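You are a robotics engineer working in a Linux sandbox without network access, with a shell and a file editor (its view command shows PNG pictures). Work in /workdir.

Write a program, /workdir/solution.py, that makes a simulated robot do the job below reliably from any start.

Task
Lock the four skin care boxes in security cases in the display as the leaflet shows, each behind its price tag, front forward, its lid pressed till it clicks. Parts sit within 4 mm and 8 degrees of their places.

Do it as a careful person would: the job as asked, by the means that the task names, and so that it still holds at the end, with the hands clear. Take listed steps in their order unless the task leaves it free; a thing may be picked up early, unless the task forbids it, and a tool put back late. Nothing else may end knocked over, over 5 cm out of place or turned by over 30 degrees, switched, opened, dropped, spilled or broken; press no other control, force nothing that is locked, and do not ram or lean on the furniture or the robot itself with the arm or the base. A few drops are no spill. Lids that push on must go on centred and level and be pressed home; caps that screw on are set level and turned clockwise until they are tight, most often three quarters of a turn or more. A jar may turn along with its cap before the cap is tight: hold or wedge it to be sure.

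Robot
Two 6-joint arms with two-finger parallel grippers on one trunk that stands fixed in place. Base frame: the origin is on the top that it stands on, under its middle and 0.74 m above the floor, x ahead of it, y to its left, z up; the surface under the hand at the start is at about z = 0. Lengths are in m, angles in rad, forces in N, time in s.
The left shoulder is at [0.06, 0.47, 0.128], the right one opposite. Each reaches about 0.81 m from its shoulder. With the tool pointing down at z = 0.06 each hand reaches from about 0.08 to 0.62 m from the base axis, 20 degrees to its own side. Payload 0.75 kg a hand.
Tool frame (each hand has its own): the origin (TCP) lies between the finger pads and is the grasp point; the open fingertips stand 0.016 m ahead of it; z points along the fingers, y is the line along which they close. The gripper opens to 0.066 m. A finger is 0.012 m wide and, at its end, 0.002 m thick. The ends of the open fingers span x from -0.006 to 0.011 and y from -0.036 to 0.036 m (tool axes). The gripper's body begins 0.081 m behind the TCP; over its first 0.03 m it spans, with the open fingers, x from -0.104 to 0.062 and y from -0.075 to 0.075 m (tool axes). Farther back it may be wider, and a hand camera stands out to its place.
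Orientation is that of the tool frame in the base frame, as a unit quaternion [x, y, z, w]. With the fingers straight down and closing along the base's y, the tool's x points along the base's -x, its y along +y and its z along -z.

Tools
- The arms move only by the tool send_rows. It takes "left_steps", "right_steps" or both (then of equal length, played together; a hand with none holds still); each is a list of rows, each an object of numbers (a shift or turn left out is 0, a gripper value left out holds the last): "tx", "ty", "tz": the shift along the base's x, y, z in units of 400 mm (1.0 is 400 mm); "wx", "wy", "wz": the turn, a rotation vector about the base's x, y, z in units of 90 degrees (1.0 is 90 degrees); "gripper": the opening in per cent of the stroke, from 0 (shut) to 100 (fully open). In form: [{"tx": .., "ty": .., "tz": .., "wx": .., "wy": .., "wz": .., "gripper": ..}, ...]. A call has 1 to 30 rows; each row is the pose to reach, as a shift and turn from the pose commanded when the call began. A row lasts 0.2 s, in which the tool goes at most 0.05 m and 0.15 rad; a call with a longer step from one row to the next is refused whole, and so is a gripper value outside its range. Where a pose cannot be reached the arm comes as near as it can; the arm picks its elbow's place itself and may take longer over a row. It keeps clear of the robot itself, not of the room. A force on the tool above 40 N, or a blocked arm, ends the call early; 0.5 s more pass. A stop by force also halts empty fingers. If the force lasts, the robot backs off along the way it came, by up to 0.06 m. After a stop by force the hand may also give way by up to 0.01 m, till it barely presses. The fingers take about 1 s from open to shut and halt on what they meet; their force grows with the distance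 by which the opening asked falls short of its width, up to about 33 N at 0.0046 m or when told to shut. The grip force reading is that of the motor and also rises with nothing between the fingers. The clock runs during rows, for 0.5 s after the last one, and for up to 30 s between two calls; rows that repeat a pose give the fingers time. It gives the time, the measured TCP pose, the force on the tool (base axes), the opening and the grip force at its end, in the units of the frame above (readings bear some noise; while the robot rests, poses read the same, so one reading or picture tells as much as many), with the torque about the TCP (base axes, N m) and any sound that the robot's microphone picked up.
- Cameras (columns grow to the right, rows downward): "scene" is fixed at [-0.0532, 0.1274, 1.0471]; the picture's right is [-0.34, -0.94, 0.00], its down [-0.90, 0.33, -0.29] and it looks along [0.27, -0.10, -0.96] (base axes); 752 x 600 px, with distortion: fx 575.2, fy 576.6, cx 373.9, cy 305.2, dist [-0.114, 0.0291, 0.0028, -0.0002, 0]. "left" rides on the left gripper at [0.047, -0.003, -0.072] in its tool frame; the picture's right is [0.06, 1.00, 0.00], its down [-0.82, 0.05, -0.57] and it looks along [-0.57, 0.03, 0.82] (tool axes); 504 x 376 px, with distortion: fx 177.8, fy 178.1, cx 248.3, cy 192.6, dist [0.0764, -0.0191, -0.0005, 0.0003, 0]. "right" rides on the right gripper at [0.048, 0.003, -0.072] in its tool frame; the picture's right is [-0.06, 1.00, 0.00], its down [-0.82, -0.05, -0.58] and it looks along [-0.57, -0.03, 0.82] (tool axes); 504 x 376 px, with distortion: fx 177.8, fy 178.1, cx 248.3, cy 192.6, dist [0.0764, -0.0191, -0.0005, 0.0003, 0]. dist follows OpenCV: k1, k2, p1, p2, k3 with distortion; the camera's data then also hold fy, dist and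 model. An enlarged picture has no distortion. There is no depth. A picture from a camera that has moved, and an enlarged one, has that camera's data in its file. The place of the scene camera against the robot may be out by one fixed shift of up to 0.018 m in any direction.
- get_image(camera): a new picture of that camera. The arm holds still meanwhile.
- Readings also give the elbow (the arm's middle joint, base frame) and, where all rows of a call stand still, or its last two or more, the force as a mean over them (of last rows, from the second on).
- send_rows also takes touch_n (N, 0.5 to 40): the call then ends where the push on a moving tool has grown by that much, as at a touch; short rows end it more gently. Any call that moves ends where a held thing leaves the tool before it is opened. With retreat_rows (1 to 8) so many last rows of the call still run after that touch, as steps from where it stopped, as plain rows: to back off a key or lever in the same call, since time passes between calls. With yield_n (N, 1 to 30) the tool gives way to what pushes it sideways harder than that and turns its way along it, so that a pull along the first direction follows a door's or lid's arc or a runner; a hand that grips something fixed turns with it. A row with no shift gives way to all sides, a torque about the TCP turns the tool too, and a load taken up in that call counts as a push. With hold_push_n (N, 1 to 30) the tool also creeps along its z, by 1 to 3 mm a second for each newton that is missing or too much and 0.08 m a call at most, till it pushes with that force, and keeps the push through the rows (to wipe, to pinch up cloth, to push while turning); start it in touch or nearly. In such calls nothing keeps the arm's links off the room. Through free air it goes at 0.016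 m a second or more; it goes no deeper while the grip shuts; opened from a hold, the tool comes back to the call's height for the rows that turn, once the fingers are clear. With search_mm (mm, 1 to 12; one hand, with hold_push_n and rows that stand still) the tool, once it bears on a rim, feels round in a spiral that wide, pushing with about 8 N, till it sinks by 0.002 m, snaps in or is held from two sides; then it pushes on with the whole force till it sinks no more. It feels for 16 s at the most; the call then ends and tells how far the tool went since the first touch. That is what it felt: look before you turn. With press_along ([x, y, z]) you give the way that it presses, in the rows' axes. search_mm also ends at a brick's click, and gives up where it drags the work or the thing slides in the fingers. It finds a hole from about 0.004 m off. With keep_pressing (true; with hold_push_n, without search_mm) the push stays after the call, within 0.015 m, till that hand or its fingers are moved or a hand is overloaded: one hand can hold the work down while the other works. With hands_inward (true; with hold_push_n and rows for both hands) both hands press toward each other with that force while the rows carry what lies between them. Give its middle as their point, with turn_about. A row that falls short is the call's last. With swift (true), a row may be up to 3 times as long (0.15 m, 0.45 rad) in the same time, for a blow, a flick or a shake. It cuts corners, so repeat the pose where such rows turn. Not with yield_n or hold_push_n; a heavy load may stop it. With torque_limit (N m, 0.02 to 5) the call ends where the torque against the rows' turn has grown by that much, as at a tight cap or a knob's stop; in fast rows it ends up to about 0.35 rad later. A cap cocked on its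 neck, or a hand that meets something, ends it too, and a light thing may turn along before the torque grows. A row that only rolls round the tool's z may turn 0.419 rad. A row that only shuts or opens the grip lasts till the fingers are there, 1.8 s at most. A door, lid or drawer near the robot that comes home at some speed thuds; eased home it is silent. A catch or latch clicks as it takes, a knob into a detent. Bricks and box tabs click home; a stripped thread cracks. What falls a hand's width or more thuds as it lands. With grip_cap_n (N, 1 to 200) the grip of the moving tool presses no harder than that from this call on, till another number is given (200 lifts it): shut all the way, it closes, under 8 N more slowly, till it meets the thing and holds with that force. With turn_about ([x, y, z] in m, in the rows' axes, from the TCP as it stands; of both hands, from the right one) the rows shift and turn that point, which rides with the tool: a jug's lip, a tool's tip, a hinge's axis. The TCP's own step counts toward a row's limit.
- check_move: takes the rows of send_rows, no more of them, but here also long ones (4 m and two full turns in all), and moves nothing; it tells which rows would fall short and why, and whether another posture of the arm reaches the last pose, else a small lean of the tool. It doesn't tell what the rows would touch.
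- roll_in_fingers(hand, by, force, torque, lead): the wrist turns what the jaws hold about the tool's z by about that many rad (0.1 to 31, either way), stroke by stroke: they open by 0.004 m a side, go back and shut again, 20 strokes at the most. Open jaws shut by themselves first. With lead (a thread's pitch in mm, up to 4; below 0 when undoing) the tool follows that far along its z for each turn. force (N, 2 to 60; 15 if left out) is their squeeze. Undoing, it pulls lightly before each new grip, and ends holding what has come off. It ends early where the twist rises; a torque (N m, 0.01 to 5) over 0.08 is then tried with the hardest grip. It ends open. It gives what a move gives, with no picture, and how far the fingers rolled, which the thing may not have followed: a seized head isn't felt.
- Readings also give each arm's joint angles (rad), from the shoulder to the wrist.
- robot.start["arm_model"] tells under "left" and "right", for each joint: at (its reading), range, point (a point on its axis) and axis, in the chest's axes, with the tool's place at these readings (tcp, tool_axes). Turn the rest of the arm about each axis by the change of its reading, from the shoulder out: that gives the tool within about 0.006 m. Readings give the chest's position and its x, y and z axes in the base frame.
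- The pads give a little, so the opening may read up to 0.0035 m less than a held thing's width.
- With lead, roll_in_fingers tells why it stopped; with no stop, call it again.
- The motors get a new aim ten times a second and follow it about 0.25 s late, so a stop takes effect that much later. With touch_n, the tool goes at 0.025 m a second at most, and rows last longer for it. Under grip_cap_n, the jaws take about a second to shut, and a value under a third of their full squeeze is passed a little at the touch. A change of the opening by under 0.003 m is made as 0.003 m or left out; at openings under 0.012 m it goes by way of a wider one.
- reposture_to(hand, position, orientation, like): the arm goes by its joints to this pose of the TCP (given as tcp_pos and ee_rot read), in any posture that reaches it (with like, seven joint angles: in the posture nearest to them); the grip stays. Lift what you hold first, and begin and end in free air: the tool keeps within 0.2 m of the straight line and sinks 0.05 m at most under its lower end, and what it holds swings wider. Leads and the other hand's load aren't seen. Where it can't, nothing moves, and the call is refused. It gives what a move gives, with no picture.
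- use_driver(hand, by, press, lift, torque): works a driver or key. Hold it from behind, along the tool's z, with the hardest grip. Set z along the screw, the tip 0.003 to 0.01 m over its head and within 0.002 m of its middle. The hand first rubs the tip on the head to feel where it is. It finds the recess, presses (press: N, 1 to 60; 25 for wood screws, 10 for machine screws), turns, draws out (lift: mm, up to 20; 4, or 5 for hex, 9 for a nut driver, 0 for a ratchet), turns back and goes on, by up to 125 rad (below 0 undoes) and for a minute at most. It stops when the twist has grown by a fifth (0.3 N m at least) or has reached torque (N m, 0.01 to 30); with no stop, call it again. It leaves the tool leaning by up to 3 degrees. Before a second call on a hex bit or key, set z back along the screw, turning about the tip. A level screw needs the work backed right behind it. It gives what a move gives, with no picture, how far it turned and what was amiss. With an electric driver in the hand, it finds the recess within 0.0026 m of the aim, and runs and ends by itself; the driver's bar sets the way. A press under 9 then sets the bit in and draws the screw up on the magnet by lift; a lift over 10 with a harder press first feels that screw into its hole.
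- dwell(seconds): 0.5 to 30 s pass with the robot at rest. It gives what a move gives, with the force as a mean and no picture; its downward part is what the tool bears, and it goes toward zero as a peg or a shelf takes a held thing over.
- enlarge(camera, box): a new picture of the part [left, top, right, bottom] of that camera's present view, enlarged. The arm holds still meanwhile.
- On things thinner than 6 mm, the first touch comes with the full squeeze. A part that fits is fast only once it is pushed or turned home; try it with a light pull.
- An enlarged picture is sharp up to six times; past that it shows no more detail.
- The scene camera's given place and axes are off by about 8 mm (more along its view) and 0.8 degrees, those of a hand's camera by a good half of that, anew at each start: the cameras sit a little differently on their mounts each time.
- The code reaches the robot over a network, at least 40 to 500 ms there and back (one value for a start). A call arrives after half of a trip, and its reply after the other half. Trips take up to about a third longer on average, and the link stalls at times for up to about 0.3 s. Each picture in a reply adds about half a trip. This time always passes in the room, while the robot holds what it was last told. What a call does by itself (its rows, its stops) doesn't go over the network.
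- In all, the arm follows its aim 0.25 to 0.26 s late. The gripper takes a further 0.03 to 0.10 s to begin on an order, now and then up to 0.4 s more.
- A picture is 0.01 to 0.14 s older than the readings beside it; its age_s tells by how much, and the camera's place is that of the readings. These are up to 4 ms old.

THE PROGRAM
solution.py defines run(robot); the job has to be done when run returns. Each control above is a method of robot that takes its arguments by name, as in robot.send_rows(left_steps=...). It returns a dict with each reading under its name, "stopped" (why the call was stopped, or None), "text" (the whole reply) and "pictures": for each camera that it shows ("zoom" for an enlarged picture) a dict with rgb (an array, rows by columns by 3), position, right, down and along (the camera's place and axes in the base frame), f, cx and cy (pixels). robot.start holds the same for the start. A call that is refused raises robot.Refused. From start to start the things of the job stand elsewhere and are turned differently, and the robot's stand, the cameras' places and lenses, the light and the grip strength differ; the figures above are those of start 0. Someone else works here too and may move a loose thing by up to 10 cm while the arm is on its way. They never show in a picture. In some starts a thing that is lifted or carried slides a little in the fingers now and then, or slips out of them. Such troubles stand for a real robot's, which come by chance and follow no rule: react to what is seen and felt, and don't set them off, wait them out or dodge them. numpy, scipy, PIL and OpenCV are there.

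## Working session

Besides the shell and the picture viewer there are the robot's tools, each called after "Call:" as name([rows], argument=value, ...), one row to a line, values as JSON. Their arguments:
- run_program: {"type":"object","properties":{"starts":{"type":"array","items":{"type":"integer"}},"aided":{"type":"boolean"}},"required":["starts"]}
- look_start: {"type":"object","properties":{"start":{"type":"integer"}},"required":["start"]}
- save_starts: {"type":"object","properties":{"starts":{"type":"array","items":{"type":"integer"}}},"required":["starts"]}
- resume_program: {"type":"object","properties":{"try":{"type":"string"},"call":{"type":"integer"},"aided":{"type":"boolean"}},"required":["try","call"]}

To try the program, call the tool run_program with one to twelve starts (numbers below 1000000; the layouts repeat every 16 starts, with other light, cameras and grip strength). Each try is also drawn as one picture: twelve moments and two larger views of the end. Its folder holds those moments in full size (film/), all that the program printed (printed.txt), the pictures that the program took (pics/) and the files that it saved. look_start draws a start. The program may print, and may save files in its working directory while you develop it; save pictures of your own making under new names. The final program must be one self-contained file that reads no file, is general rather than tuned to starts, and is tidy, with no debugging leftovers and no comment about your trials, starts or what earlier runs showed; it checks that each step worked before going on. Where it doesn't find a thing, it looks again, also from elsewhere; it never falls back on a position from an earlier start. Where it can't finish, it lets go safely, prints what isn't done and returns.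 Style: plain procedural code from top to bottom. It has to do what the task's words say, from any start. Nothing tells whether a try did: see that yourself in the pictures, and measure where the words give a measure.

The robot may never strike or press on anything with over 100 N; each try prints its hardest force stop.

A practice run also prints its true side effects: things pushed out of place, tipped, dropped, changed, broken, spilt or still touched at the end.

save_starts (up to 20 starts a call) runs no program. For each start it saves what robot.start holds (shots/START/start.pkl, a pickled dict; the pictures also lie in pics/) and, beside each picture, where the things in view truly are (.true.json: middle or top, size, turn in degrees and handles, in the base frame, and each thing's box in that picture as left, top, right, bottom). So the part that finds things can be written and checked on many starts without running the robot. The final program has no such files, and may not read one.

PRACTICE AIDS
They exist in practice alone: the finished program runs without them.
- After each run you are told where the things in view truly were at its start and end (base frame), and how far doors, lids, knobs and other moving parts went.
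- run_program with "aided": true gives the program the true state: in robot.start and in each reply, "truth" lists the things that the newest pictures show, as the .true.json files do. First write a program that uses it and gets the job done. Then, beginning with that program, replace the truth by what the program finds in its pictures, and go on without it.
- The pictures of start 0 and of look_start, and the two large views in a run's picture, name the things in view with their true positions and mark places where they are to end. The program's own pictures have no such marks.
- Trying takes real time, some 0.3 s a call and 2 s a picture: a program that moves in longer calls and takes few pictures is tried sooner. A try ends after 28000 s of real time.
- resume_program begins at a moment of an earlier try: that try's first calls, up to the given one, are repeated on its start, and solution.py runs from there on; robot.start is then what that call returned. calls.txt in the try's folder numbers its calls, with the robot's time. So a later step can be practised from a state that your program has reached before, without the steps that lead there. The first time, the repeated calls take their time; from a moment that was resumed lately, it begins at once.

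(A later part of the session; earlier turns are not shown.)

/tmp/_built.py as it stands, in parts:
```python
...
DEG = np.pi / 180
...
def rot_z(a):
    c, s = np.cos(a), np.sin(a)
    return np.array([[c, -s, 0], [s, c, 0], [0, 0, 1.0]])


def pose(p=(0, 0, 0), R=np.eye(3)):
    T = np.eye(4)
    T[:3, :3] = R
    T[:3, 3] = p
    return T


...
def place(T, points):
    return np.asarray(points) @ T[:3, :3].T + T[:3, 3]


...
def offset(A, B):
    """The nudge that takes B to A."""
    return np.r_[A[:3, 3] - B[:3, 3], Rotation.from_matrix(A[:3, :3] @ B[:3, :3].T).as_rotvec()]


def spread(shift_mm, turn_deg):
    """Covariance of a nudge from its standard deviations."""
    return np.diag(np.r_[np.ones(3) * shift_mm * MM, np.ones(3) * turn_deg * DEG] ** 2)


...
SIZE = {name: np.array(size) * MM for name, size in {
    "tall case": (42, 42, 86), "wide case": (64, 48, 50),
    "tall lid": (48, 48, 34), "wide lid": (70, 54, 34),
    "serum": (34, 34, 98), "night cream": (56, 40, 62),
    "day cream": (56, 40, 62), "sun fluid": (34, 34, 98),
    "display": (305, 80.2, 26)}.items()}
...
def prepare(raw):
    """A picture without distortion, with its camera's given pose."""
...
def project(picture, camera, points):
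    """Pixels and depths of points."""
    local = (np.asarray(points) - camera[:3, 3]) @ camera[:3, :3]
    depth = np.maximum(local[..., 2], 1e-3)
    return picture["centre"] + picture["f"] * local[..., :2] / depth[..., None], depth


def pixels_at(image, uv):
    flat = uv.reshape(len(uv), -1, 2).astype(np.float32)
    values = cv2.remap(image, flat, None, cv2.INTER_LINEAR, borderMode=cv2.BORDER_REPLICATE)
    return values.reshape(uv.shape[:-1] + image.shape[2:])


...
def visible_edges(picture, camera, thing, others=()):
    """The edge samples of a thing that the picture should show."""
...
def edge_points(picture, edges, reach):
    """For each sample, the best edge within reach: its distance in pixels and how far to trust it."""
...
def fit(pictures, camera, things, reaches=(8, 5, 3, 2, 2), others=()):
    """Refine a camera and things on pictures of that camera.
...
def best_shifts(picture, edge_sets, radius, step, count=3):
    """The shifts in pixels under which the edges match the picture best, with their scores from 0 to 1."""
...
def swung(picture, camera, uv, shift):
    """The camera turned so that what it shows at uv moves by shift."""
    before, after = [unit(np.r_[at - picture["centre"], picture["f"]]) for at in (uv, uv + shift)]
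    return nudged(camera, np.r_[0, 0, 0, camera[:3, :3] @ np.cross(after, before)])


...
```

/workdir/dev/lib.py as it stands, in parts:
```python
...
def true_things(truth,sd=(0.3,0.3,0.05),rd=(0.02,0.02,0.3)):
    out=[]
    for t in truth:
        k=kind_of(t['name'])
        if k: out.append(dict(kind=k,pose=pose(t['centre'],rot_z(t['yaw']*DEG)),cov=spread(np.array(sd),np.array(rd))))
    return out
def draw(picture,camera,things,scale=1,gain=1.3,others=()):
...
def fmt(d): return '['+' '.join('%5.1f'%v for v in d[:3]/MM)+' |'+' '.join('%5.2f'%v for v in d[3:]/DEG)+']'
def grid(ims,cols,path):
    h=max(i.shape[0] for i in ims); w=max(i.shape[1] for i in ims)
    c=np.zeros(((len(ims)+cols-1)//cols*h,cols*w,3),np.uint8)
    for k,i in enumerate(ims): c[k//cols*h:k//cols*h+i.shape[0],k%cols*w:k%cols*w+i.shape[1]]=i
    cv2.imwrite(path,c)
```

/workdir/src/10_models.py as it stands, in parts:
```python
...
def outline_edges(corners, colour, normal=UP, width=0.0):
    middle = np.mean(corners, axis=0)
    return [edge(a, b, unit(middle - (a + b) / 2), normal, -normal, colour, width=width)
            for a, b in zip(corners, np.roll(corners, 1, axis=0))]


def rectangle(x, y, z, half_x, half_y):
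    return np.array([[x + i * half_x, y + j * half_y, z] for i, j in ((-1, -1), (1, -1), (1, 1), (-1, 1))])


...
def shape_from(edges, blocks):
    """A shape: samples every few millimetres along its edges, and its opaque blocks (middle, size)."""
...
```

Call:
run_program(starts=[18,19,20,21,22,23,24,25], aided=true)

```text
start 18: the program ran to its end; ended at 9 s after 18 calls; force stops 0; side effects: none; picture: runs/007_start18/film.png
truly, at the start (base frame, m): tall security case middle [0.372, 0.374, 0.043], turned -52.0 degrees; serum box middle [0.262, -0.201, 0.049], turned 58.0 degrees; wide security case middle [0.394, 0.216, 0.025], turned 42.0 degrees; night cream box middle [0.383, -0.353, 0.031], turned -91.0 degrees; wide security case middle [0.372, -0.015, 0.025], turned -104.0 degrees; day cream box middle [0.379, 0.098, 0.031], turned -82.0 degrees; tall security case middle [0.343, -0.216, 0.043], turned -109.0 degrees; sun fluid box middle [0.419, 0.301, 0.049], turned -85.0 degrees; tall lock lid middle [0.142, 0.16, 0.017], turned 119.0 degrees; wide lock lid middle [0.224, 0.351, 0.017], turned -125.0 degrees; wide lock lid middle [0.297, -0.328, 0.017], turned -121.0 degrees; tall lock lid middle [0.297, -0.433, 0.017], turned -86.0 degrees; security case leaflet middle [0.621, 0.089, 0.133], turned -100.0 degrees
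truly, at the end (base frame, m): tall security case middle [0.372, 0.374, 0.043], turned -52.0 degrees; serum box middle [0.262, -0.201, 0.049], turned 58.0 degrees; wide security case middle [0.394, 0.216, 0.025], turned 42.0 degrees; night cream box middle [0.383, -0.353, 0.031], turned -91.0 degrees; wide security case middle [0.372, -0.015, 0.025], turned -104.0 degrees; day cream box middle [0.379, 0.098, 0.031], turned -82.0 degrees; tall security case middle [0.343, -0.216, 0.043], turned -109.0 degrees; sun fluid box middle [0.419, 0.301, 0.049], turned -85.0 degrees; tall lock lid middle [0.142, 0.16, 0.017], turned 119.0 degrees; wide lock lid middle [0.224, 0.351, 0.017], turned -125.0 degrees; wide lock lid middle [0.297, -0.328, 0.017], turned -121.0 degrees; tall lock lid middle [0.297, -0.433, 0.017], turned -86.0 degrees; shelf divider middle [0.335, -0.85, 0.037], turned -90.0 degrees; shelf divider middle [0.335, -0.892, 0.037], turned -90.0 degrees; shelf divider middle [0.335, -0.934, 0.037], turned -90.0 degrees; shelf ticket middle [0.26, -1.022, 0.03], turned -90.0 degrees

start 19: the program ran to its end; ended at 11 s after 18 calls; force stops 0; side effects: none; picture: runs/007_start19/film.png
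truly, at the start (base frame, m): tall security case middle [0.382, 0.409, 0.043], turned -82.0 degrees; serum box middle [0.158, -0.129, 0.049], turned -108.0 degrees; wide security case middle [0.369, 0.293, 0.025], turned 111.0 degrees; night cream box middle [0.45, -0.223, 0.031], turned -44.0 degrees; wide security case middle [0.365, -0.004, 0.025], turned -28.0 degrees; day cream box middle [0.402, 0.184, 0.031], turned -128.0 degrees; tall security case middle [0.232, -0.199, 0.043], turned -113.0 degrees; sun fluid box middle [0.395, 0.477, 0.049], turned -102.0 degrees; tall lock lid middle [0.168, 0.185, 0.017], turned -76.0 degrees; wide lock lid middle [0.22, 0.42, 0.017], turned -75.0 degrees; wide lock lid middle [0.14, -0.279, 0.017], turned -102.0 degrees; tall lock lid middle [0.282, -0.363, 0.017], turned -80.0 degrees; security case leaflet middle [0.584, 0.14, 0.133], turned -88.0 degrees
truly, at the end (base frame, m): tall security case middle [0.382, 0.409, 0.043], turned -82.0 degrees; serum box middle [0.158, -0.129, 0.049], turned -108.0 degrees; wide security case middle [0.369, 0.293, 0.025], turned 111.0 degrees; night cream box middle [0.45, -0.223, 0.031], turned -44.0 degrees; wide security case middle [0.365, -0.004, 0.025], turned -28.0 degrees; day cream box middle [0.402, 0.184, 0.031], turned -128.0 degrees; tall security case middle [0.232, -0.199, 0.043], turned -113.0 degrees; sun fluid box middle [0.395, 0.477, 0.049], turned -102.0 degrees; tall lock lid middle [0.168, 0.185, 0.017], turned -76.0 degrees; wide lock lid middle [0.22, 0.42, 0.017], turned -75.0 degrees; wide lock lid middle [0.14, -0.279, 0.017], turned -102.0 degrees; tall lock lid middle [0.282, -0.363, 0.017], turned -80.0 degrees; shelf divider middle [0.335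, -0.8, 0.037], turned -90.0 degrees; shelf divider middle [0.335, -0.842, 0.037], turned -90.0 degrees; shelf divider middle [0.335, -0.884, 0.037], turned -90.0 degrees; shelf ticket middle [0.26, -0.972, 0.03], turned -90.0 degrees

start 20: the program ran to its end; ended at 10 s after 18 calls; force stops 0; side effects: none; picture: runs/007_start20/film.png
truly, at the start (base frame, m): tall security case middle [0.468, 0.249, 0.043], turned -58.0 degrees; serum box middle [0.181, -0.131, 0.049], turned -88.0 degrees; wide security case middle [0.373, 0.218, 0.025], turned -86.0 degrees; night cream box middle [0.336, -0.33, 0.031], turned -67.0 degrees; wide security case middle [0.378, -0.079, 0.025], turned 6.0 degrees; day cream box middle [0.369, 0.09, 0.031], turned -98.0 degrees; tall security case middle [0.328, -0.228, 0.043], turned -97.0 degrees; sun fluid box middle [0.314, 0.474, 0.049], turned -92.0 degrees; tall lock lid middle [0.228, 0.274, 0.017], turned -48.0 degrees; wide lock lid middle [0.14, 0.287, 0.017], turned -67.0 degrees; wide lock lid middle [0.138, -0.249, 0.017], turned -55.0 degrees; tall lock lid middle [0.248, -0.335, 0.017], turned 44.0 degrees; security case leaflet middle [0.606, -0.025, 0.133], turned -72.0 degrees
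truly, at the end (base frame, m): tall security case middle [0.468, 0.249, 0.043], turned -58.0 degrees; serum box middle [0.181, -0.131, 0.049], turned -88.0 degrees; wide security case middle [0.373, 0.218, 0.025], turned -86.0 degrees; night cream box middle [0.336, -0.33, 0.031], turned -67.0 degrees; wide security case middle [0.378, -0.079, 0.025], turned 6.0 degrees; day cream box middle [0.369, 0.09, 0.031], turned -98.0 degrees; tall security case middle [0.328, -0.228, 0.043], turned -97.0 degrees; sun fluid box middle [0.314, 0.474, 0.049], turned -92.0 degrees; tall lock lid middle [0.228, 0.274, 0.017], turned -48.0 degrees; wide lock lid middle [0.14, 0.287, 0.017], turned -67.0 degrees; wide lock lid middle [0.138, -0.249, 0.017], turned -55.0 degrees; tall lock lid middle [0.248, -0.335, 0.017], turned 44.0 degrees; shelf divider middle [0.335, -0.85, 0.037], turned -90.0 degrees; shelf divider middle [0.335, -0.892, 0.037], turned -90.0 degrees; shelf divider middle [0.335, -0.934, 0.037], turned -90.0 degrees; shelf ticket middle [0.26, -1.022, 0.03], turned -90.0 degrees

start 21: the program ran to its end; ended at 14 s after 18 calls; force stops 0; side effects: none; picture: runs/007_start21/film.png
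truly, at the start (base frame, m): tall security case middle [0.341, 0.385, 0.043], turned -76.0 degrees; serum box middle [0.166, -0.11, 0.049], turned -131.0 degrees; wide security case middle [0.427, 0.28, 0.025], turned -72.0 degrees; night cream box middle [0.441, -0.205, 0.031], turned -96.0 degrees; wide security case middle [0.374, -0.042, 0.025], turned -109.0 degrees; day cream box middle [0.36, 0.188, 0.031], turned 77.0 degrees; tall security case middle [0.432, -0.132, 0.043], turned -75.0 degrees; sun fluid box middle [0.323, 0.481, 0.049], turned -177.0 degrees; tall lock lid middle [0.168, 0.217, 0.017], turned -83.0 degrees; wide lock lid middle [0.219, 0.422, 0.017], turned 176.0 degrees; wide lock lid middle [0.156, -0.243, 0.017], turned -49.0 degrees; tall lock lid middle [0.224, -0.365, 0.017], turned -82.0 degrees; security case leaflet middle [0.58, 0.136, 0.133], turned -92.0 degrees
truly, at the end (base frame, m): tall security case middle [0.341, 0.385, 0.043], turned -76.0 degrees; serum box middle [0.166, -0.11, 0.049], turned -131.0 degrees; wide security case middle [0.427, 0.28, 0.025], turned -72.0 degrees; night cream box middle [0.441, -0.205, 0.031], turned -96.0 degrees; wide security case middle [0.374, -0.042, 0.025], turned -109.0 degrees; day cream box middle [0.36, 0.188, 0.031], turned 77.0 degrees; tall security case middle [0.432, -0.132, 0.043], turned -75.0 degrees; sun fluid box middle [0.323, 0.481, 0.049], turned -177.0 degrees; tall lock lid middle [0.168, 0.217, 0.017], turned -83.0 degrees; wide lock lid middle [0.219, 0.422, 0.017], turned 176.0 degrees; wide lock lid middle [0.156, -0.243, 0.017], turned -49.0 degrees; tall lock lid middle [0.224, -0.365, 0.017], turned -82.0 degrees; shelf divider middle [0.335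, -0.8, 0.037], turned -90.0 degrees; shelf divider middle [0.335, -0.842, 0.037], turned -90.0 degrees; shelf divider middle [0.335, -0.884, 0.037], turned -90.0 degrees; shelf ticket middle [0.26, -0.972, 0.03], turned -90.0 degrees

start 22: the program ran to its end; ended at 8 s after 18 calls; force stops 0; side effects: none; picture: runs/007_start22/film.png
truly, at the start (base frame, m): tall security case middle [0.348, 0.325, 0.043], turned -100.0 degrees; serum box middle [0.146, -0.17, 0.049], turned -121.0 degrees; wide security case middle [0.432, 0.158, 0.025], turned -111.0 degrees; night cream box middle [0.437, -0.193, 0.031], turned -91.0 degrees; wide security case middle [0.392, 0.02, 0.025], turned -94.0 degrees; day cream box middle [0.353, 0.106, 0.031], turned -102.0 degrees; tall security case middle [0.346, -0.19, 0.043], turned -92.0 degrees; sun fluid box middle [0.243, 0.448, 0.049], turned -14.0 degrees; tall lock lid middle [0.345, 0.188, 0.017], turned -53.0 degrees; wide lock lid middle [0.271, 0.344, 0.017], turned -89.0 degrees; wide lock lid middle [0.235, -0.29, 0.017], turned -115.0 degrees; tall lock lid middle [0.239, -0.408, 0.017], turned -72.0 degrees; security case leaflet middle [0.613, 0.01, 0.133], turned -90.0 degrees
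truly, at the end (base frame, m): tall security case middle [0.348, 0.325, 0.043], turned -100.0 degrees; serum box middle [0.146, -0.17, 0.049], turned -121.0 degrees; wide security case middle [0.432, 0.158, 0.025], turned -111.0 degrees; night cream box middle [0.437, -0.193, 0.031], turned -91.0 degrees; wide security case middle [0.392, 0.02, 0.025], turned -94.0 degrees; day cream box middle [0.353, 0.106, 0.031], turned -102.0 degrees; tall security case middle [0.346, -0.19, 0.043], turned -92.0 degrees; sun fluid box middle [0.243, 0.448, 0.049], turned -14.0 degrees; tall lock lid middle [0.345, 0.188, 0.017], turned -53.0 degrees; wide lock lid middle [0.271, 0.344, 0.017], turned -89.0 degrees; wide lock lid middle [0.235, -0.29, 0.017], turned -115.0 degrees; tall lock lid middle [0.239, -0.408, 0.017], turned -72.0 degrees; shelf divider middle [0.335, -0.85, 0.037], turned -90.0 degrees; shelf divider middle [0.335, -0.892, 0.037], turned -90.0 degrees; shelf divider middle [0.335, -0.934, 0.037], turned -90.0 degrees; shelf ticket middle [0.26, -1.022, 0.03], turned -90.0 degrees

start 23: the program ran to its end; ended at 13 s after 18 calls; force stops 0; side effects: none; picture: runs/007_start23/film.png
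truly, at the start (base frame, m): tall security case middle [0.359, 0.42, 0.043], turned -54.0 degrees; serum box middle [0.171, -0.152, 0.049], turned 128.0 degrees; wide security case middle [0.346, 0.31, 0.025], turned -94.0 degrees; night cream box middle [0.327, -0.279, 0.031], turned -97.0 degrees; wide security case middle [0.361, -0.072, 0.025], turned -119.0 degrees; day cream box middle [0.385, 0.14, 0.031], turned -92.0 degrees; tall security case middle [0.377, -0.178, 0.043], turned -94.0 degrees; sun fluid box middle [0.329, 0.489, 0.049], turned -89.0 degrees; tall lock lid middle [0.125, 0.249, 0.017], turned -94.0 degrees; wide lock lid middle [0.267, 0.389, 0.017], turned -87.0 degrees; wide lock lid middle [0.165, -0.28, 0.017], turned -86.0 degrees; tall lock lid middle [0.419, -0.346, 0.017], turned -81.0 degrees; security case leaflet middle [0.589, 0.034, 0.133], turned -109.0 degrees
truly, at the end (base frame, m): tall security case middle [0.359, 0.42, 0.043], turned -54.0 degrees; serum box middle [0.171, -0.152, 0.049], turned 128.0 degrees; wide security case middle [0.346, 0.31, 0.025], turned -94.0 degrees; night cream box middle [0.327, -0.279, 0.031], turned -97.0 degrees; wide security case middle [0.361, -0.072, 0.025], turned -119.0 degrees; day cream box middle [0.385, 0.14, 0.031], turned -92.0 degrees; tall security case middle [0.377, -0.178, 0.043], turned -94.0 degrees; sun fluid box middle [0.329, 0.489, 0.049], turned -89.0 degrees; tall lock lid middle [0.125, 0.249, 0.017], turned -94.0 degrees; wide lock lid middle [0.267, 0.389, 0.017], turned -87.0 degrees; wide lock lid middle [0.165, -0.28, 0.017], turned -86.0 degrees; tall lock lid middle [0.419, -0.346, 0.017], turned -81.0 degrees; shelf divider middle [0.335,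 -0.8, 0.037], turned -90.0 degrees; shelf divider middle [0.335, -0.842, 0.037], turned -90.0 degrees; shelf divider middle [0.335, -0.884, 0.037], turned -90.0 degrees; shelf ticket middle [0.26, -0.972, 0.03], turned -90.0 degrees

start 24: the program ran to its end; ended at 15 s after 18 calls; force stops 0; side effects: none; picture: runs/007_start24/film.png
truly, at the start (base frame, m): tall security case middle [0.334, 0.414, 0.043], turned -83.0 degrees; serum box middle [0.292, -0.212, 0.049], turned -82.0 degrees; wide security case middle [0.345, 0.315, 0.025], turned -106.0 degrees; night cream box middle [0.416, -0.283, 0.031], turned -86.0 degrees; wide security case middle [0.379, -0.039, 0.025], turned 44.0 degrees; day cream box middle [0.348, 0.09, 0.031], turned -91.0 degrees; tall security case middle [0.417, -0.195, 0.043], turned 154.0 degrees; sun fluid box middle [0.397, 0.465, 0.049], turned 128.0 degrees; tall lock lid middle [0.266, 0.315, 0.017], turned -91.0 degrees; wide lock lid middle [0.144, 0.295, 0.017], turned 66.0 degrees; wide lock lid middle [0.123, -0.157, 0.017], turned -84.0 degrees; tall lock lid middle [0.328, -0.279, 0.017], turned -100.0 degrees; security case leaflet middle [0.594, 0.172, 0.133], turned -71.0 degrees
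truly, at the end (base frame, m): tall security case middle [0.334, 0.414, 0.043], turned -83.0 degrees; serum box middle [0.292, -0.212, 0.049], turned -82.0 degrees; wide security case middle [0.345, 0.315, 0.025], turned -106.0 degrees; night cream box middle [0.416, -0.283, 0.031], turned -86.0 degrees; wide security case middle [0.379, -0.039, 0.025], turned 44.0 degrees; day cream box middle [0.348, 0.09, 0.031], turned -91.0 degrees; tall security case middle [0.417, -0.195, 0.043], turned 154.0 degrees; sun fluid box middle [0.397, 0.465, 0.049], turned 128.0 degrees; tall lock lid middle [0.266, 0.315, 0.017], turned -91.0 degrees; wide lock lid middle [0.144, 0.295, 0.017], turned 66.0 degrees; wide lock lid middle [0.123, -0.157, 0.017], turned -84.0 degrees; tall lock lid middle [0.328, -0.279, 0.017], turned -100.0 degrees; shelf divider middle [0.335, -0.8, 0.037], turned -90.0 degrees; shelf divider middle [0.335, -0.842, 0.037], turned -90.0 degrees; shelf divider middle [0.335, -0.884, 0.037], turned -90.0 degrees; shelf ticket middle [0.26, -0.972, 0.03], turned -90.0 degrees

start 25: the program ran to its end; ended at 11 s after 18 calls; force stops 0; side effects: none; picture: runs/007_start25/film.png
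truly, at the start (base frame, m): tall security case middle [0.323, 0.335, 0.043], turned -83.0 degrees; serum box middle [0.22, -0.285, 0.049], turned -78.0 degrees; wide security case middle [0.39, 0.202, 0.025], turned 12.0 degrees; night cream box middle [0.366, -0.352, 0.031], turned -109.0 degrees; wide security case middle [0.388, -0.135, 0.025], turned 45.0 degrees; day cream box middle [0.396, 0.013, 0.031], turned -119.0 degrees; tall security case middle [0.355, -0.261, 0.043], turned -123.0 degrees; sun fluid box middle [0.481, 0.351, 0.049], turned -19.0 degrees; tall lock lid middle [0.361, 0.114, 0.017], turned -98.0 degrees; wide lock lid middle [0.138, 0.3, 0.017], turned -67.0 degrees; wide lock lid middle [0.144, -0.268, 0.017], turned -76.0 degrees; tall lock lid middle [0.233, -0.4, 0.017], turned -34.0 degrees; security case leaflet middle [0.579, -0.033, 0.133], turned -79.0 degrees
truly, at the end (base frame, m): tall security case middle [0.323, 0.335, 0.043], turned -83.0 degrees; serum box middle [0.22, -0.285, 0.049], turned -78.0 degrees; wide security case middle [0.39, 0.202, 0.025], turned 12.0 degrees; night cream box middle [0.366, -0.352, 0.031], turned -109.0 degrees; wide security case middle [0.388, -0.135, 0.025], turned 45.0 degrees; day cream box middle [0.396, 0.013, 0.031], turned -119.0 degrees; tall security case middle [0.355, -0.261, 0.043], turned -123.0 degrees; sun fluid box middle [0.481, 0.351, 0.049], turned -19.0 degrees; tall lock lid middle [0.361, 0.114, 0.017], turned -98.0 degrees; wide lock lid middle [0.138, 0.3, 0.017], turned -67.0 degrees; wide lock lid middle [0.144, -0.268, 0.017], turned -76.0 degrees; tall lock lid middle [0.233, -0.4, 0.017], turned -34.0 degrees; shelf divider middle [0.335, -0.9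, 0.037], turned -90.0 degrees; shelf divider middle [0.335, -0.942, 0.037], turned -90.0 degrees; shelf divider middle [0.335, -0.984, 0.037], turned -90.0 degrees
```

```bash
cd /workdir; ls runs
```

```text
002_start1
003_start1
004_start1
005_start0
005_start10
006_start0
006_start1
007_start18
007_start19
007_start20
007_start21
007_start22
007_start23
007_start24
007_start25
```

```bash
cd /workdir; cat > dev/s1.py <<'E'
import sys; sys.path.insert(0,'/workdir/dev')
from lib import *
ims=[]
for s in range(18,26):
    L=pickle.load(open(f'runs/007_start{s}/log.pkl','rb'))
    P=prepare(L['scene']); print(s,P['given'][:3,3],P['f'])
    ims.append(cv2.resize(np.clip(P['rgb'],0,255).astype(np.uint8)[:,:,::-1],None,fx=0.85,fy=0.85,interpolation=cv2.INTER_AREA))
grid(ims,3,'view/f1.png')
E
python dev/s1.py
```

```text
18 [0.079 0.12  1.089] 591.4
19 [-0.042  0.237  1.026] 514.2
20 [ 0.013 -0.318  1.36 ] 731.6
21 [-0.055  0.093  1.036] 624.9
22 [0.082 0.092 1.068] 639.9
23 [-0.184 -0.108  1.351] 731.6
24 [-0.024  0.207  1.022] 542.5
25 [-0.154 -0.097  1.024] 630.9
```

View /workdir/view/f1.png

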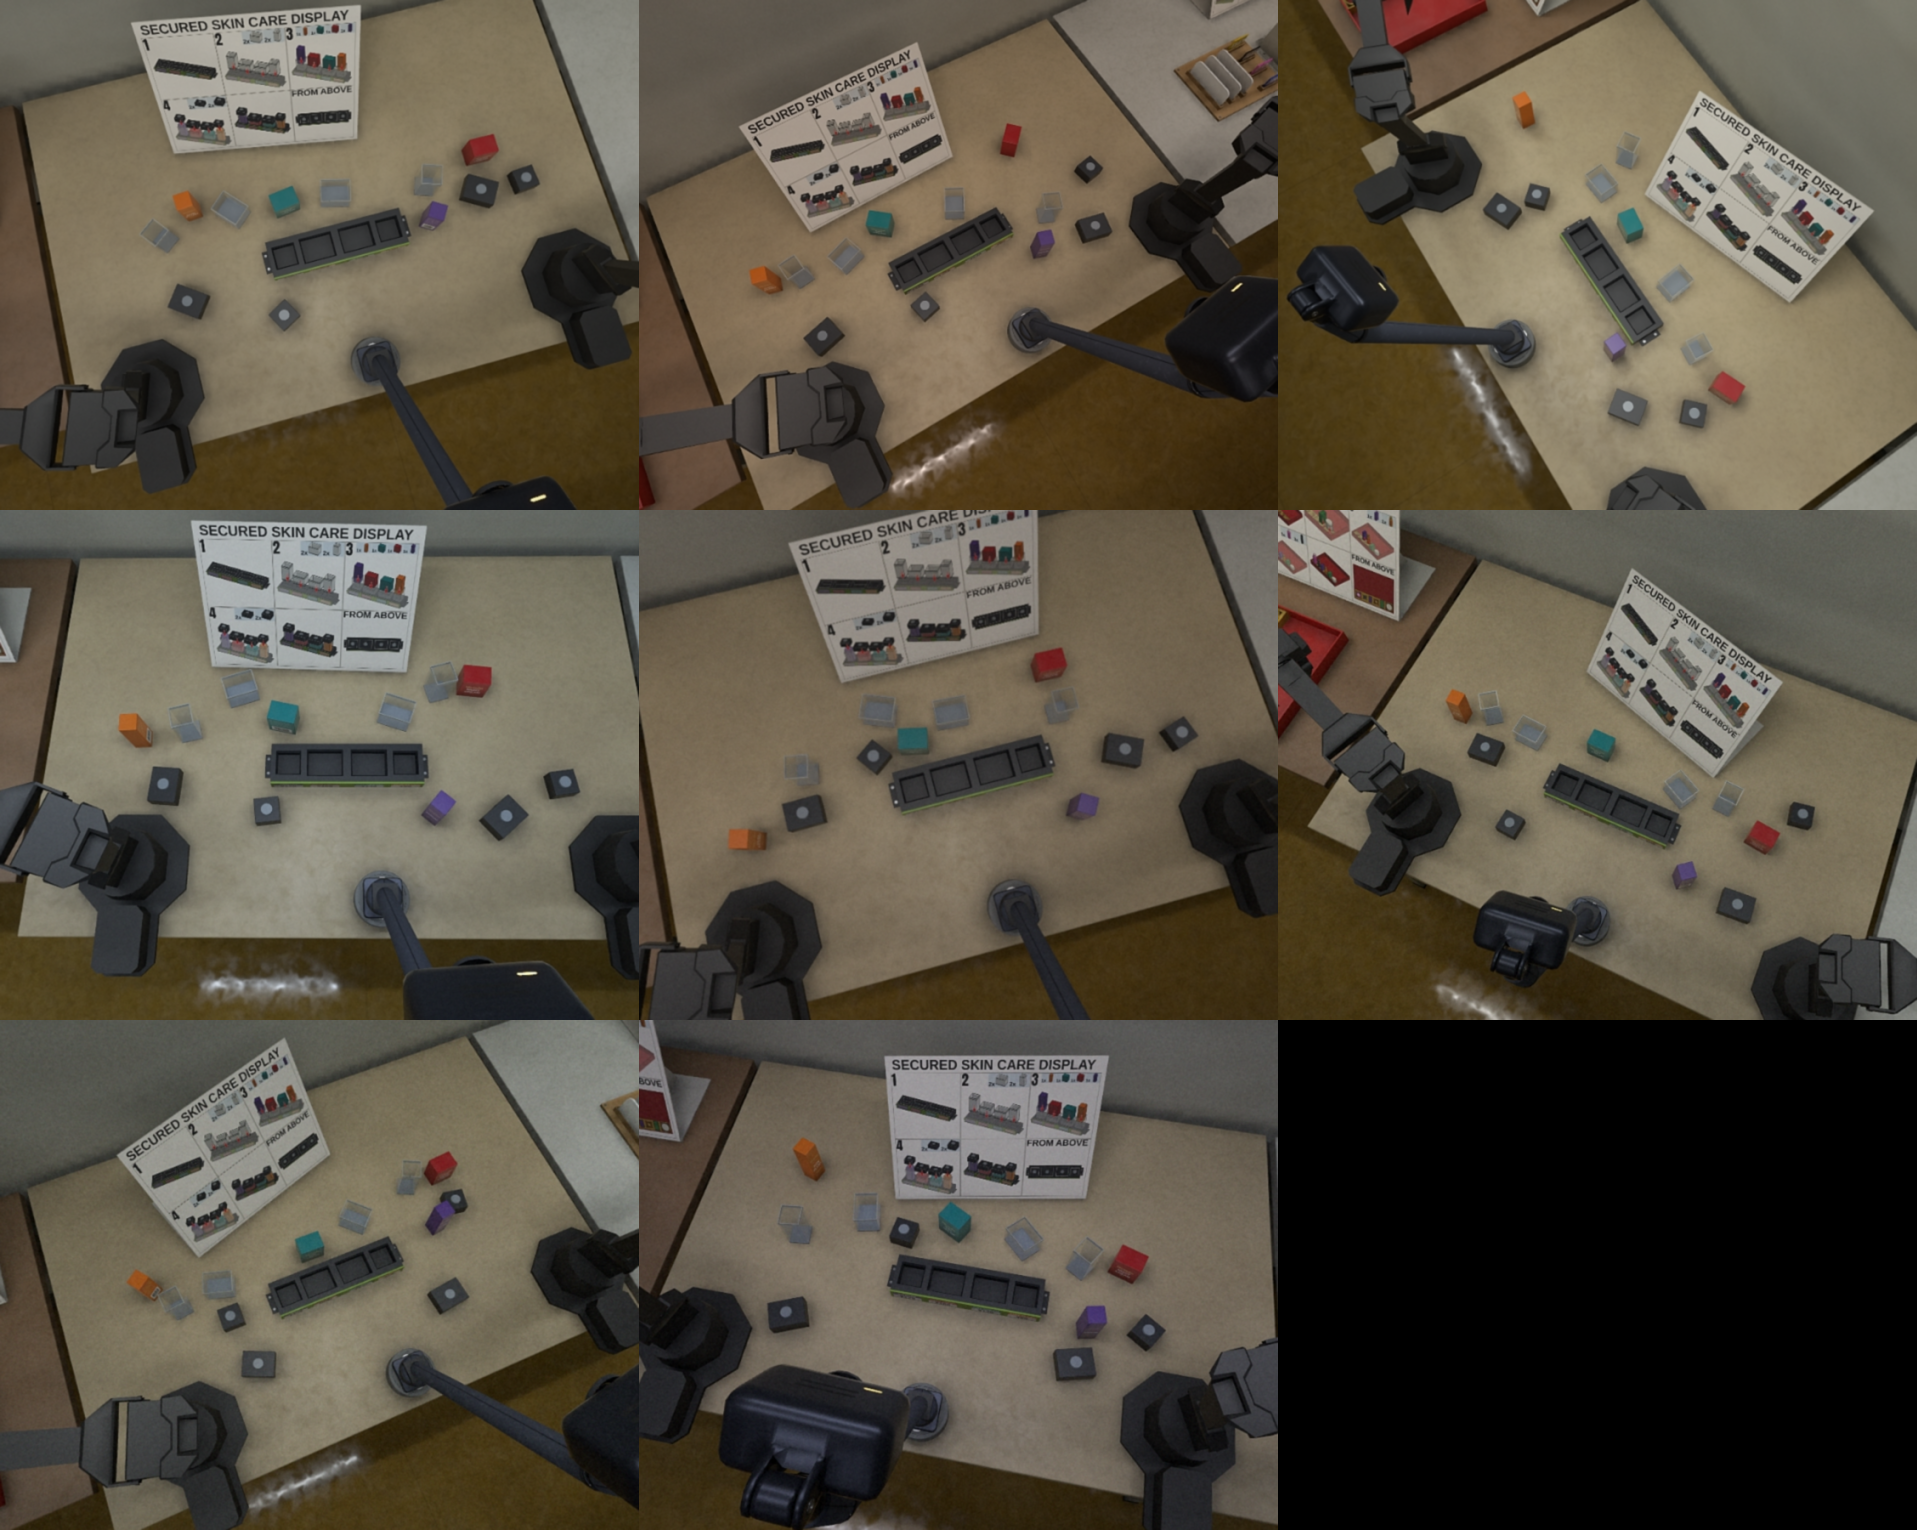

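```bash
cd /workdir; cat > dev/data.py <<'E'
from lib import *
def scenes():
    for s in range(18,26):
        L=pickle.load(open(f'/workdir/runs/007_start{s}/log.pkl','rb'))
        yield s,L['scene'],L['start']['truth'],L['zooms']
def true_cam(P,things):
    cam=P['given']
    es=[visible_edges(P,cam,t,things) for t in things]
    sh,sc=best_shifts(P,es,30,2,1)[0]
    cam=swung(P,cam,np.concatenate([e['uv'] for e in es]).mean(0),sh)
    return fit([P],dict(pose=cam,prior=P['given'],cov=spread(10,1)),things)
E
cat > dev/s2.py <<'E'
import sys; sys.path.insert(0,'/workdir/dev')
from data import *
import collections
C=collections.defaultdict(list); faces=collections.defaultdict(list)
for s,raw,truth,zooms in scenes():
    P=prepare(raw); things=true_things(truth); c,th=true_cam(P,things)
    Z=[prepare(z) for z in zooms]
    c,th=fit(Z,dict(pose=c['pose'],prior=P['given'],cov=spread(10,1)),things)
    cam=c['pose']; print(s,fmt(offset(cam,P['given'])),' '.join('%.2f'%t['support'] for t in th))
    g=np.stack(np.meshgrid(np.linspace(0.05,0.5,30),np.linspace(-.5,.5,50),[0.]),-1).reshape(-1,3)
    tab=np.median(pixels_at(P['rgb'],project(P,cam,g)[0][:,None])[:,0],axis=0); print('  table',tab)
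    for t in th:
        sz=SIZE[t['kind']]
        z=-sz[2]/2+0.003 if 'case' in t['kind'] else sz[2]/2-0.003*('lid' in t['kind'])
        pts=place(t['pose'],rectangle(0,0,z,sz[0]*.33,sz[1]*.33))
        C[t['kind']].append(np.median(pixels_at(P['rgb'],project(P,cam,pts)[0][:,None])[:,0],axis=0)/tab)
        if 'lid' in t['kind']: C['disc'].append(pixels_at(P['rgb'],project(P,cam,place(t['pose'],[[0,0,sz[2]/2]]))[0][:,None])[0,0]/tab)
    lf=[t for t in truth if 'leaflet' in t['name']][0]
    if s==18: print(lf)
    T=pose(lf['centre'],rot_z(lf['yaw']*DEG))
    C['leaf'].append(np.median(pixels_at(P['rgb'],project(P,cam,place(T,np.random.uniform(-1,1,(300,3))*[.18,.05,0.]))[0][:,None])[:,0],axis=0)/tab)
    pickle.dump((cam,th,T),open(f'/tmp/true{s}.pkl','wb'))
for k,v in C.items():
    v=np.array(v); l=v.mean(1); ch=v/l[:,None]
    print('%12s'%k,'light %.2f..%.2f'%(l.min(),l.max()),'chroma',ch.mean(0),ch.min(0),ch.max(0))
E
python dev/s2.py
```

```text
18 [ -5.5 -12.5  11.6 |-0.14  0.12  0.89] 0.85 0.82 0.88 0.68 0.83 0.68 0.86 0.96 1.00 1.00 1.00 1.00
  table [130.299 118.617  95.655]
{'name': 'security case leaflet', 'centre': [0.621, 0.089, 0.133], 'size': [0.42, 0.193, 0.265], 'yaw': -100.0, 'tilt': 0, 'foot_top_z': [0.0, 0.265]}
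19 [-10.7  -1.7   5.2 |-0.40  0.50  0.21] 0.85 0.99 0.85 0.92 0.78 0.91 0.77 1.00 1.00 1.00 1.00 0.98
  table [128.016 108.452  84.714]
20 [ -2.8  10.5  14.3 |-0.81  0.11  0.08] 0.82 0.60 0.75 0.84 0.87 0.99 0.87 0.78 0.99 1.00 0.99 0.98
  table [151.619 138.932 111.323]
21 [-11.1  11.7  -1.6 | 0.68  0.67  0.12] 0.87 0.88 0.82 0.70 0.78 0.80 0.76 0.64 0.99 1.00 0.86 1.00
  table [131.537 127.333 110.377]
22 [ 14.5  -1.0  -0.2 |-0.25  0.10  0.98] 0.81 0.71 0.86 0.75 0.88 0.52 0.77 0.92 0.99 1.00 1.00 1.00
  table [114.107 101.151  82.497]
23 [ 10.4   6.3  26.4 | 0.06 -0.02 -0.57] 0.83 0.74 0.77 0.96 0.86 0.84 0.86 1.00 1.00 1.00 0.99 0.97
  table [123.542 113.967  92.699]
24 [  4.4  15.1  10.4 | 0.33  0.54 -0.42] 0.86 0.96 0.86 0.77 0.85 0.97 0.88 0.94 1.00 0.93 0.87 0.99
  table [124.233 115.736  94.15 ]
25 [  6.6   5.6   1.3 |-0.21  0.22 -0.09] 0.70 0.56 0.89 0.84 0.74 0.78 0.74 0.66 0.99 1.00 0.99 0.99
  table [116.76  106.677  92.984]
   tall case light 0.80..0.98 chroma [0.858 0.963 1.179] [0.836 0.944 1.133] [0.887 0.98  1.215]
       serum light 0.73..1.04 chroma [0.801 0.703 1.495] [0.789 0.649 1.368] [0.83  0.803 1.562]
   wide case light 0.89..0.96 chroma [0.845 0.962 1.192] [0.819 0.952 1.153] [0.881 0.98  1.229]
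 night cream light 0.54..0.65 chroma [1.768 0.543 0.689] [1.581 0.511 0.655] [1.83  0.63  0.789]
   day cream light 0.73..0.79 chroma [0.395 1.158 1.447] [0.348 1.132 1.414] [0.454 1.175 1.477]
   sun fluid light 0.75..0.95 chroma [1.604 0.941 0.455] [1.474 0.918 0.382] [1.671 0.953 0.607]
    tall lid light 0.35..0.65 chroma [0.847 0.95  1.203] [0.82  0.942 1.176] [0.872 0.953 1.23 ]
        disc light 0.96..1.26 chroma [0.821 0.951 1.228] [0.807 0.94  1.204] [0.844 0.965 1.246]
    wide lid light 0.43..0.68 chroma [0.849 0.951 1.2  ] [0.837 0.942 1.186] [0.862 0.964 1.219]
        leaf light 1.12..1.42 chroma [0.896 0.971 1.133] [0.888 0.967 1.127] [0.902 0.978 1.139]
```

```bash
cd /workdir; cat > dev/s3.py <<'E'
import sys; sys.path.insert(0,'/workdir/dev')
from data import *
from scipy.optimize import least_squares
D=[]
for s,raw,truth,zooms in scenes():
    cam,th,T=pickle.load(open(f'/tmp/true{s}.pkl','rb')); D.append((prepare(raw),cam,T))
x=np.array([0.21,-0.0965,-0.13,0.06,0.1325])
def corners(x): return np.array([[-x[0],x[1],x[2]],[x[0],x[1],x[2]],[x[0],x[3],x[4]],[-x[0],x[3],x[4]]])
def shape(x):
    return shape_from(outline_edges(corners(x),LIGHT,np.array([0,-0.866,0.5])),[])
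for reach in (20,12,6,3,2):
    SHAPE['leaflet']=S0=shape(x); obs=[]
    for P,cam,T in D:
        e=visible_edges(P,cam,dict(kind='leaflet',pose=T)); d,tr=edge_points(P,e,reach)
        obs.append((P,cam,T,e,e['uv']+d[:,None]*e['across'],tr))
    c0=corners(x); W=np.linalg.lstsq(np.c_[c0,np.ones(4)].T,np.c_[S0['point'],np.ones(len(S0['point']))].T,rcond=1e-6)[0].T
    def res(x):
        pts=W@corners(x)
        return np.concatenate([((project(P,cam,place(T,pts[e['index']]))[0]-g)*e['across']).sum(1)*tr for P,cam,T,e,g,tr in obs])
    r=least_squares(res,x,loss='cauchy',f_scale=reach/3,x_scale=0.01); x=r.x; print(x*1000,np.median(np.abs(r.fun)))
SHAPE['leaflet']=shape(x)
grid([draw(P,cam,[dict(kind='leaflet',pose=T)])[:330] for P,cam,T in D[:4]],2,'view/f1.png')
E
python dev/s3.py
```

```text
[ 209.813  -96.319 -126.384   55.503  131.872] 0.31128191154211754
[ 210.08   -96.143 -126.755   54.953  132.866] 0.30258672075496507
[ 210.082  -96.099 -126.845   54.849  133.043] 0.28620367241502304
[ 210.147  -95.963 -127.126   55.006  132.82 ] 0.2815925375021421
[ 210.239  -95.788 -127.49    55.221  132.522] 0.2771354173194611
```

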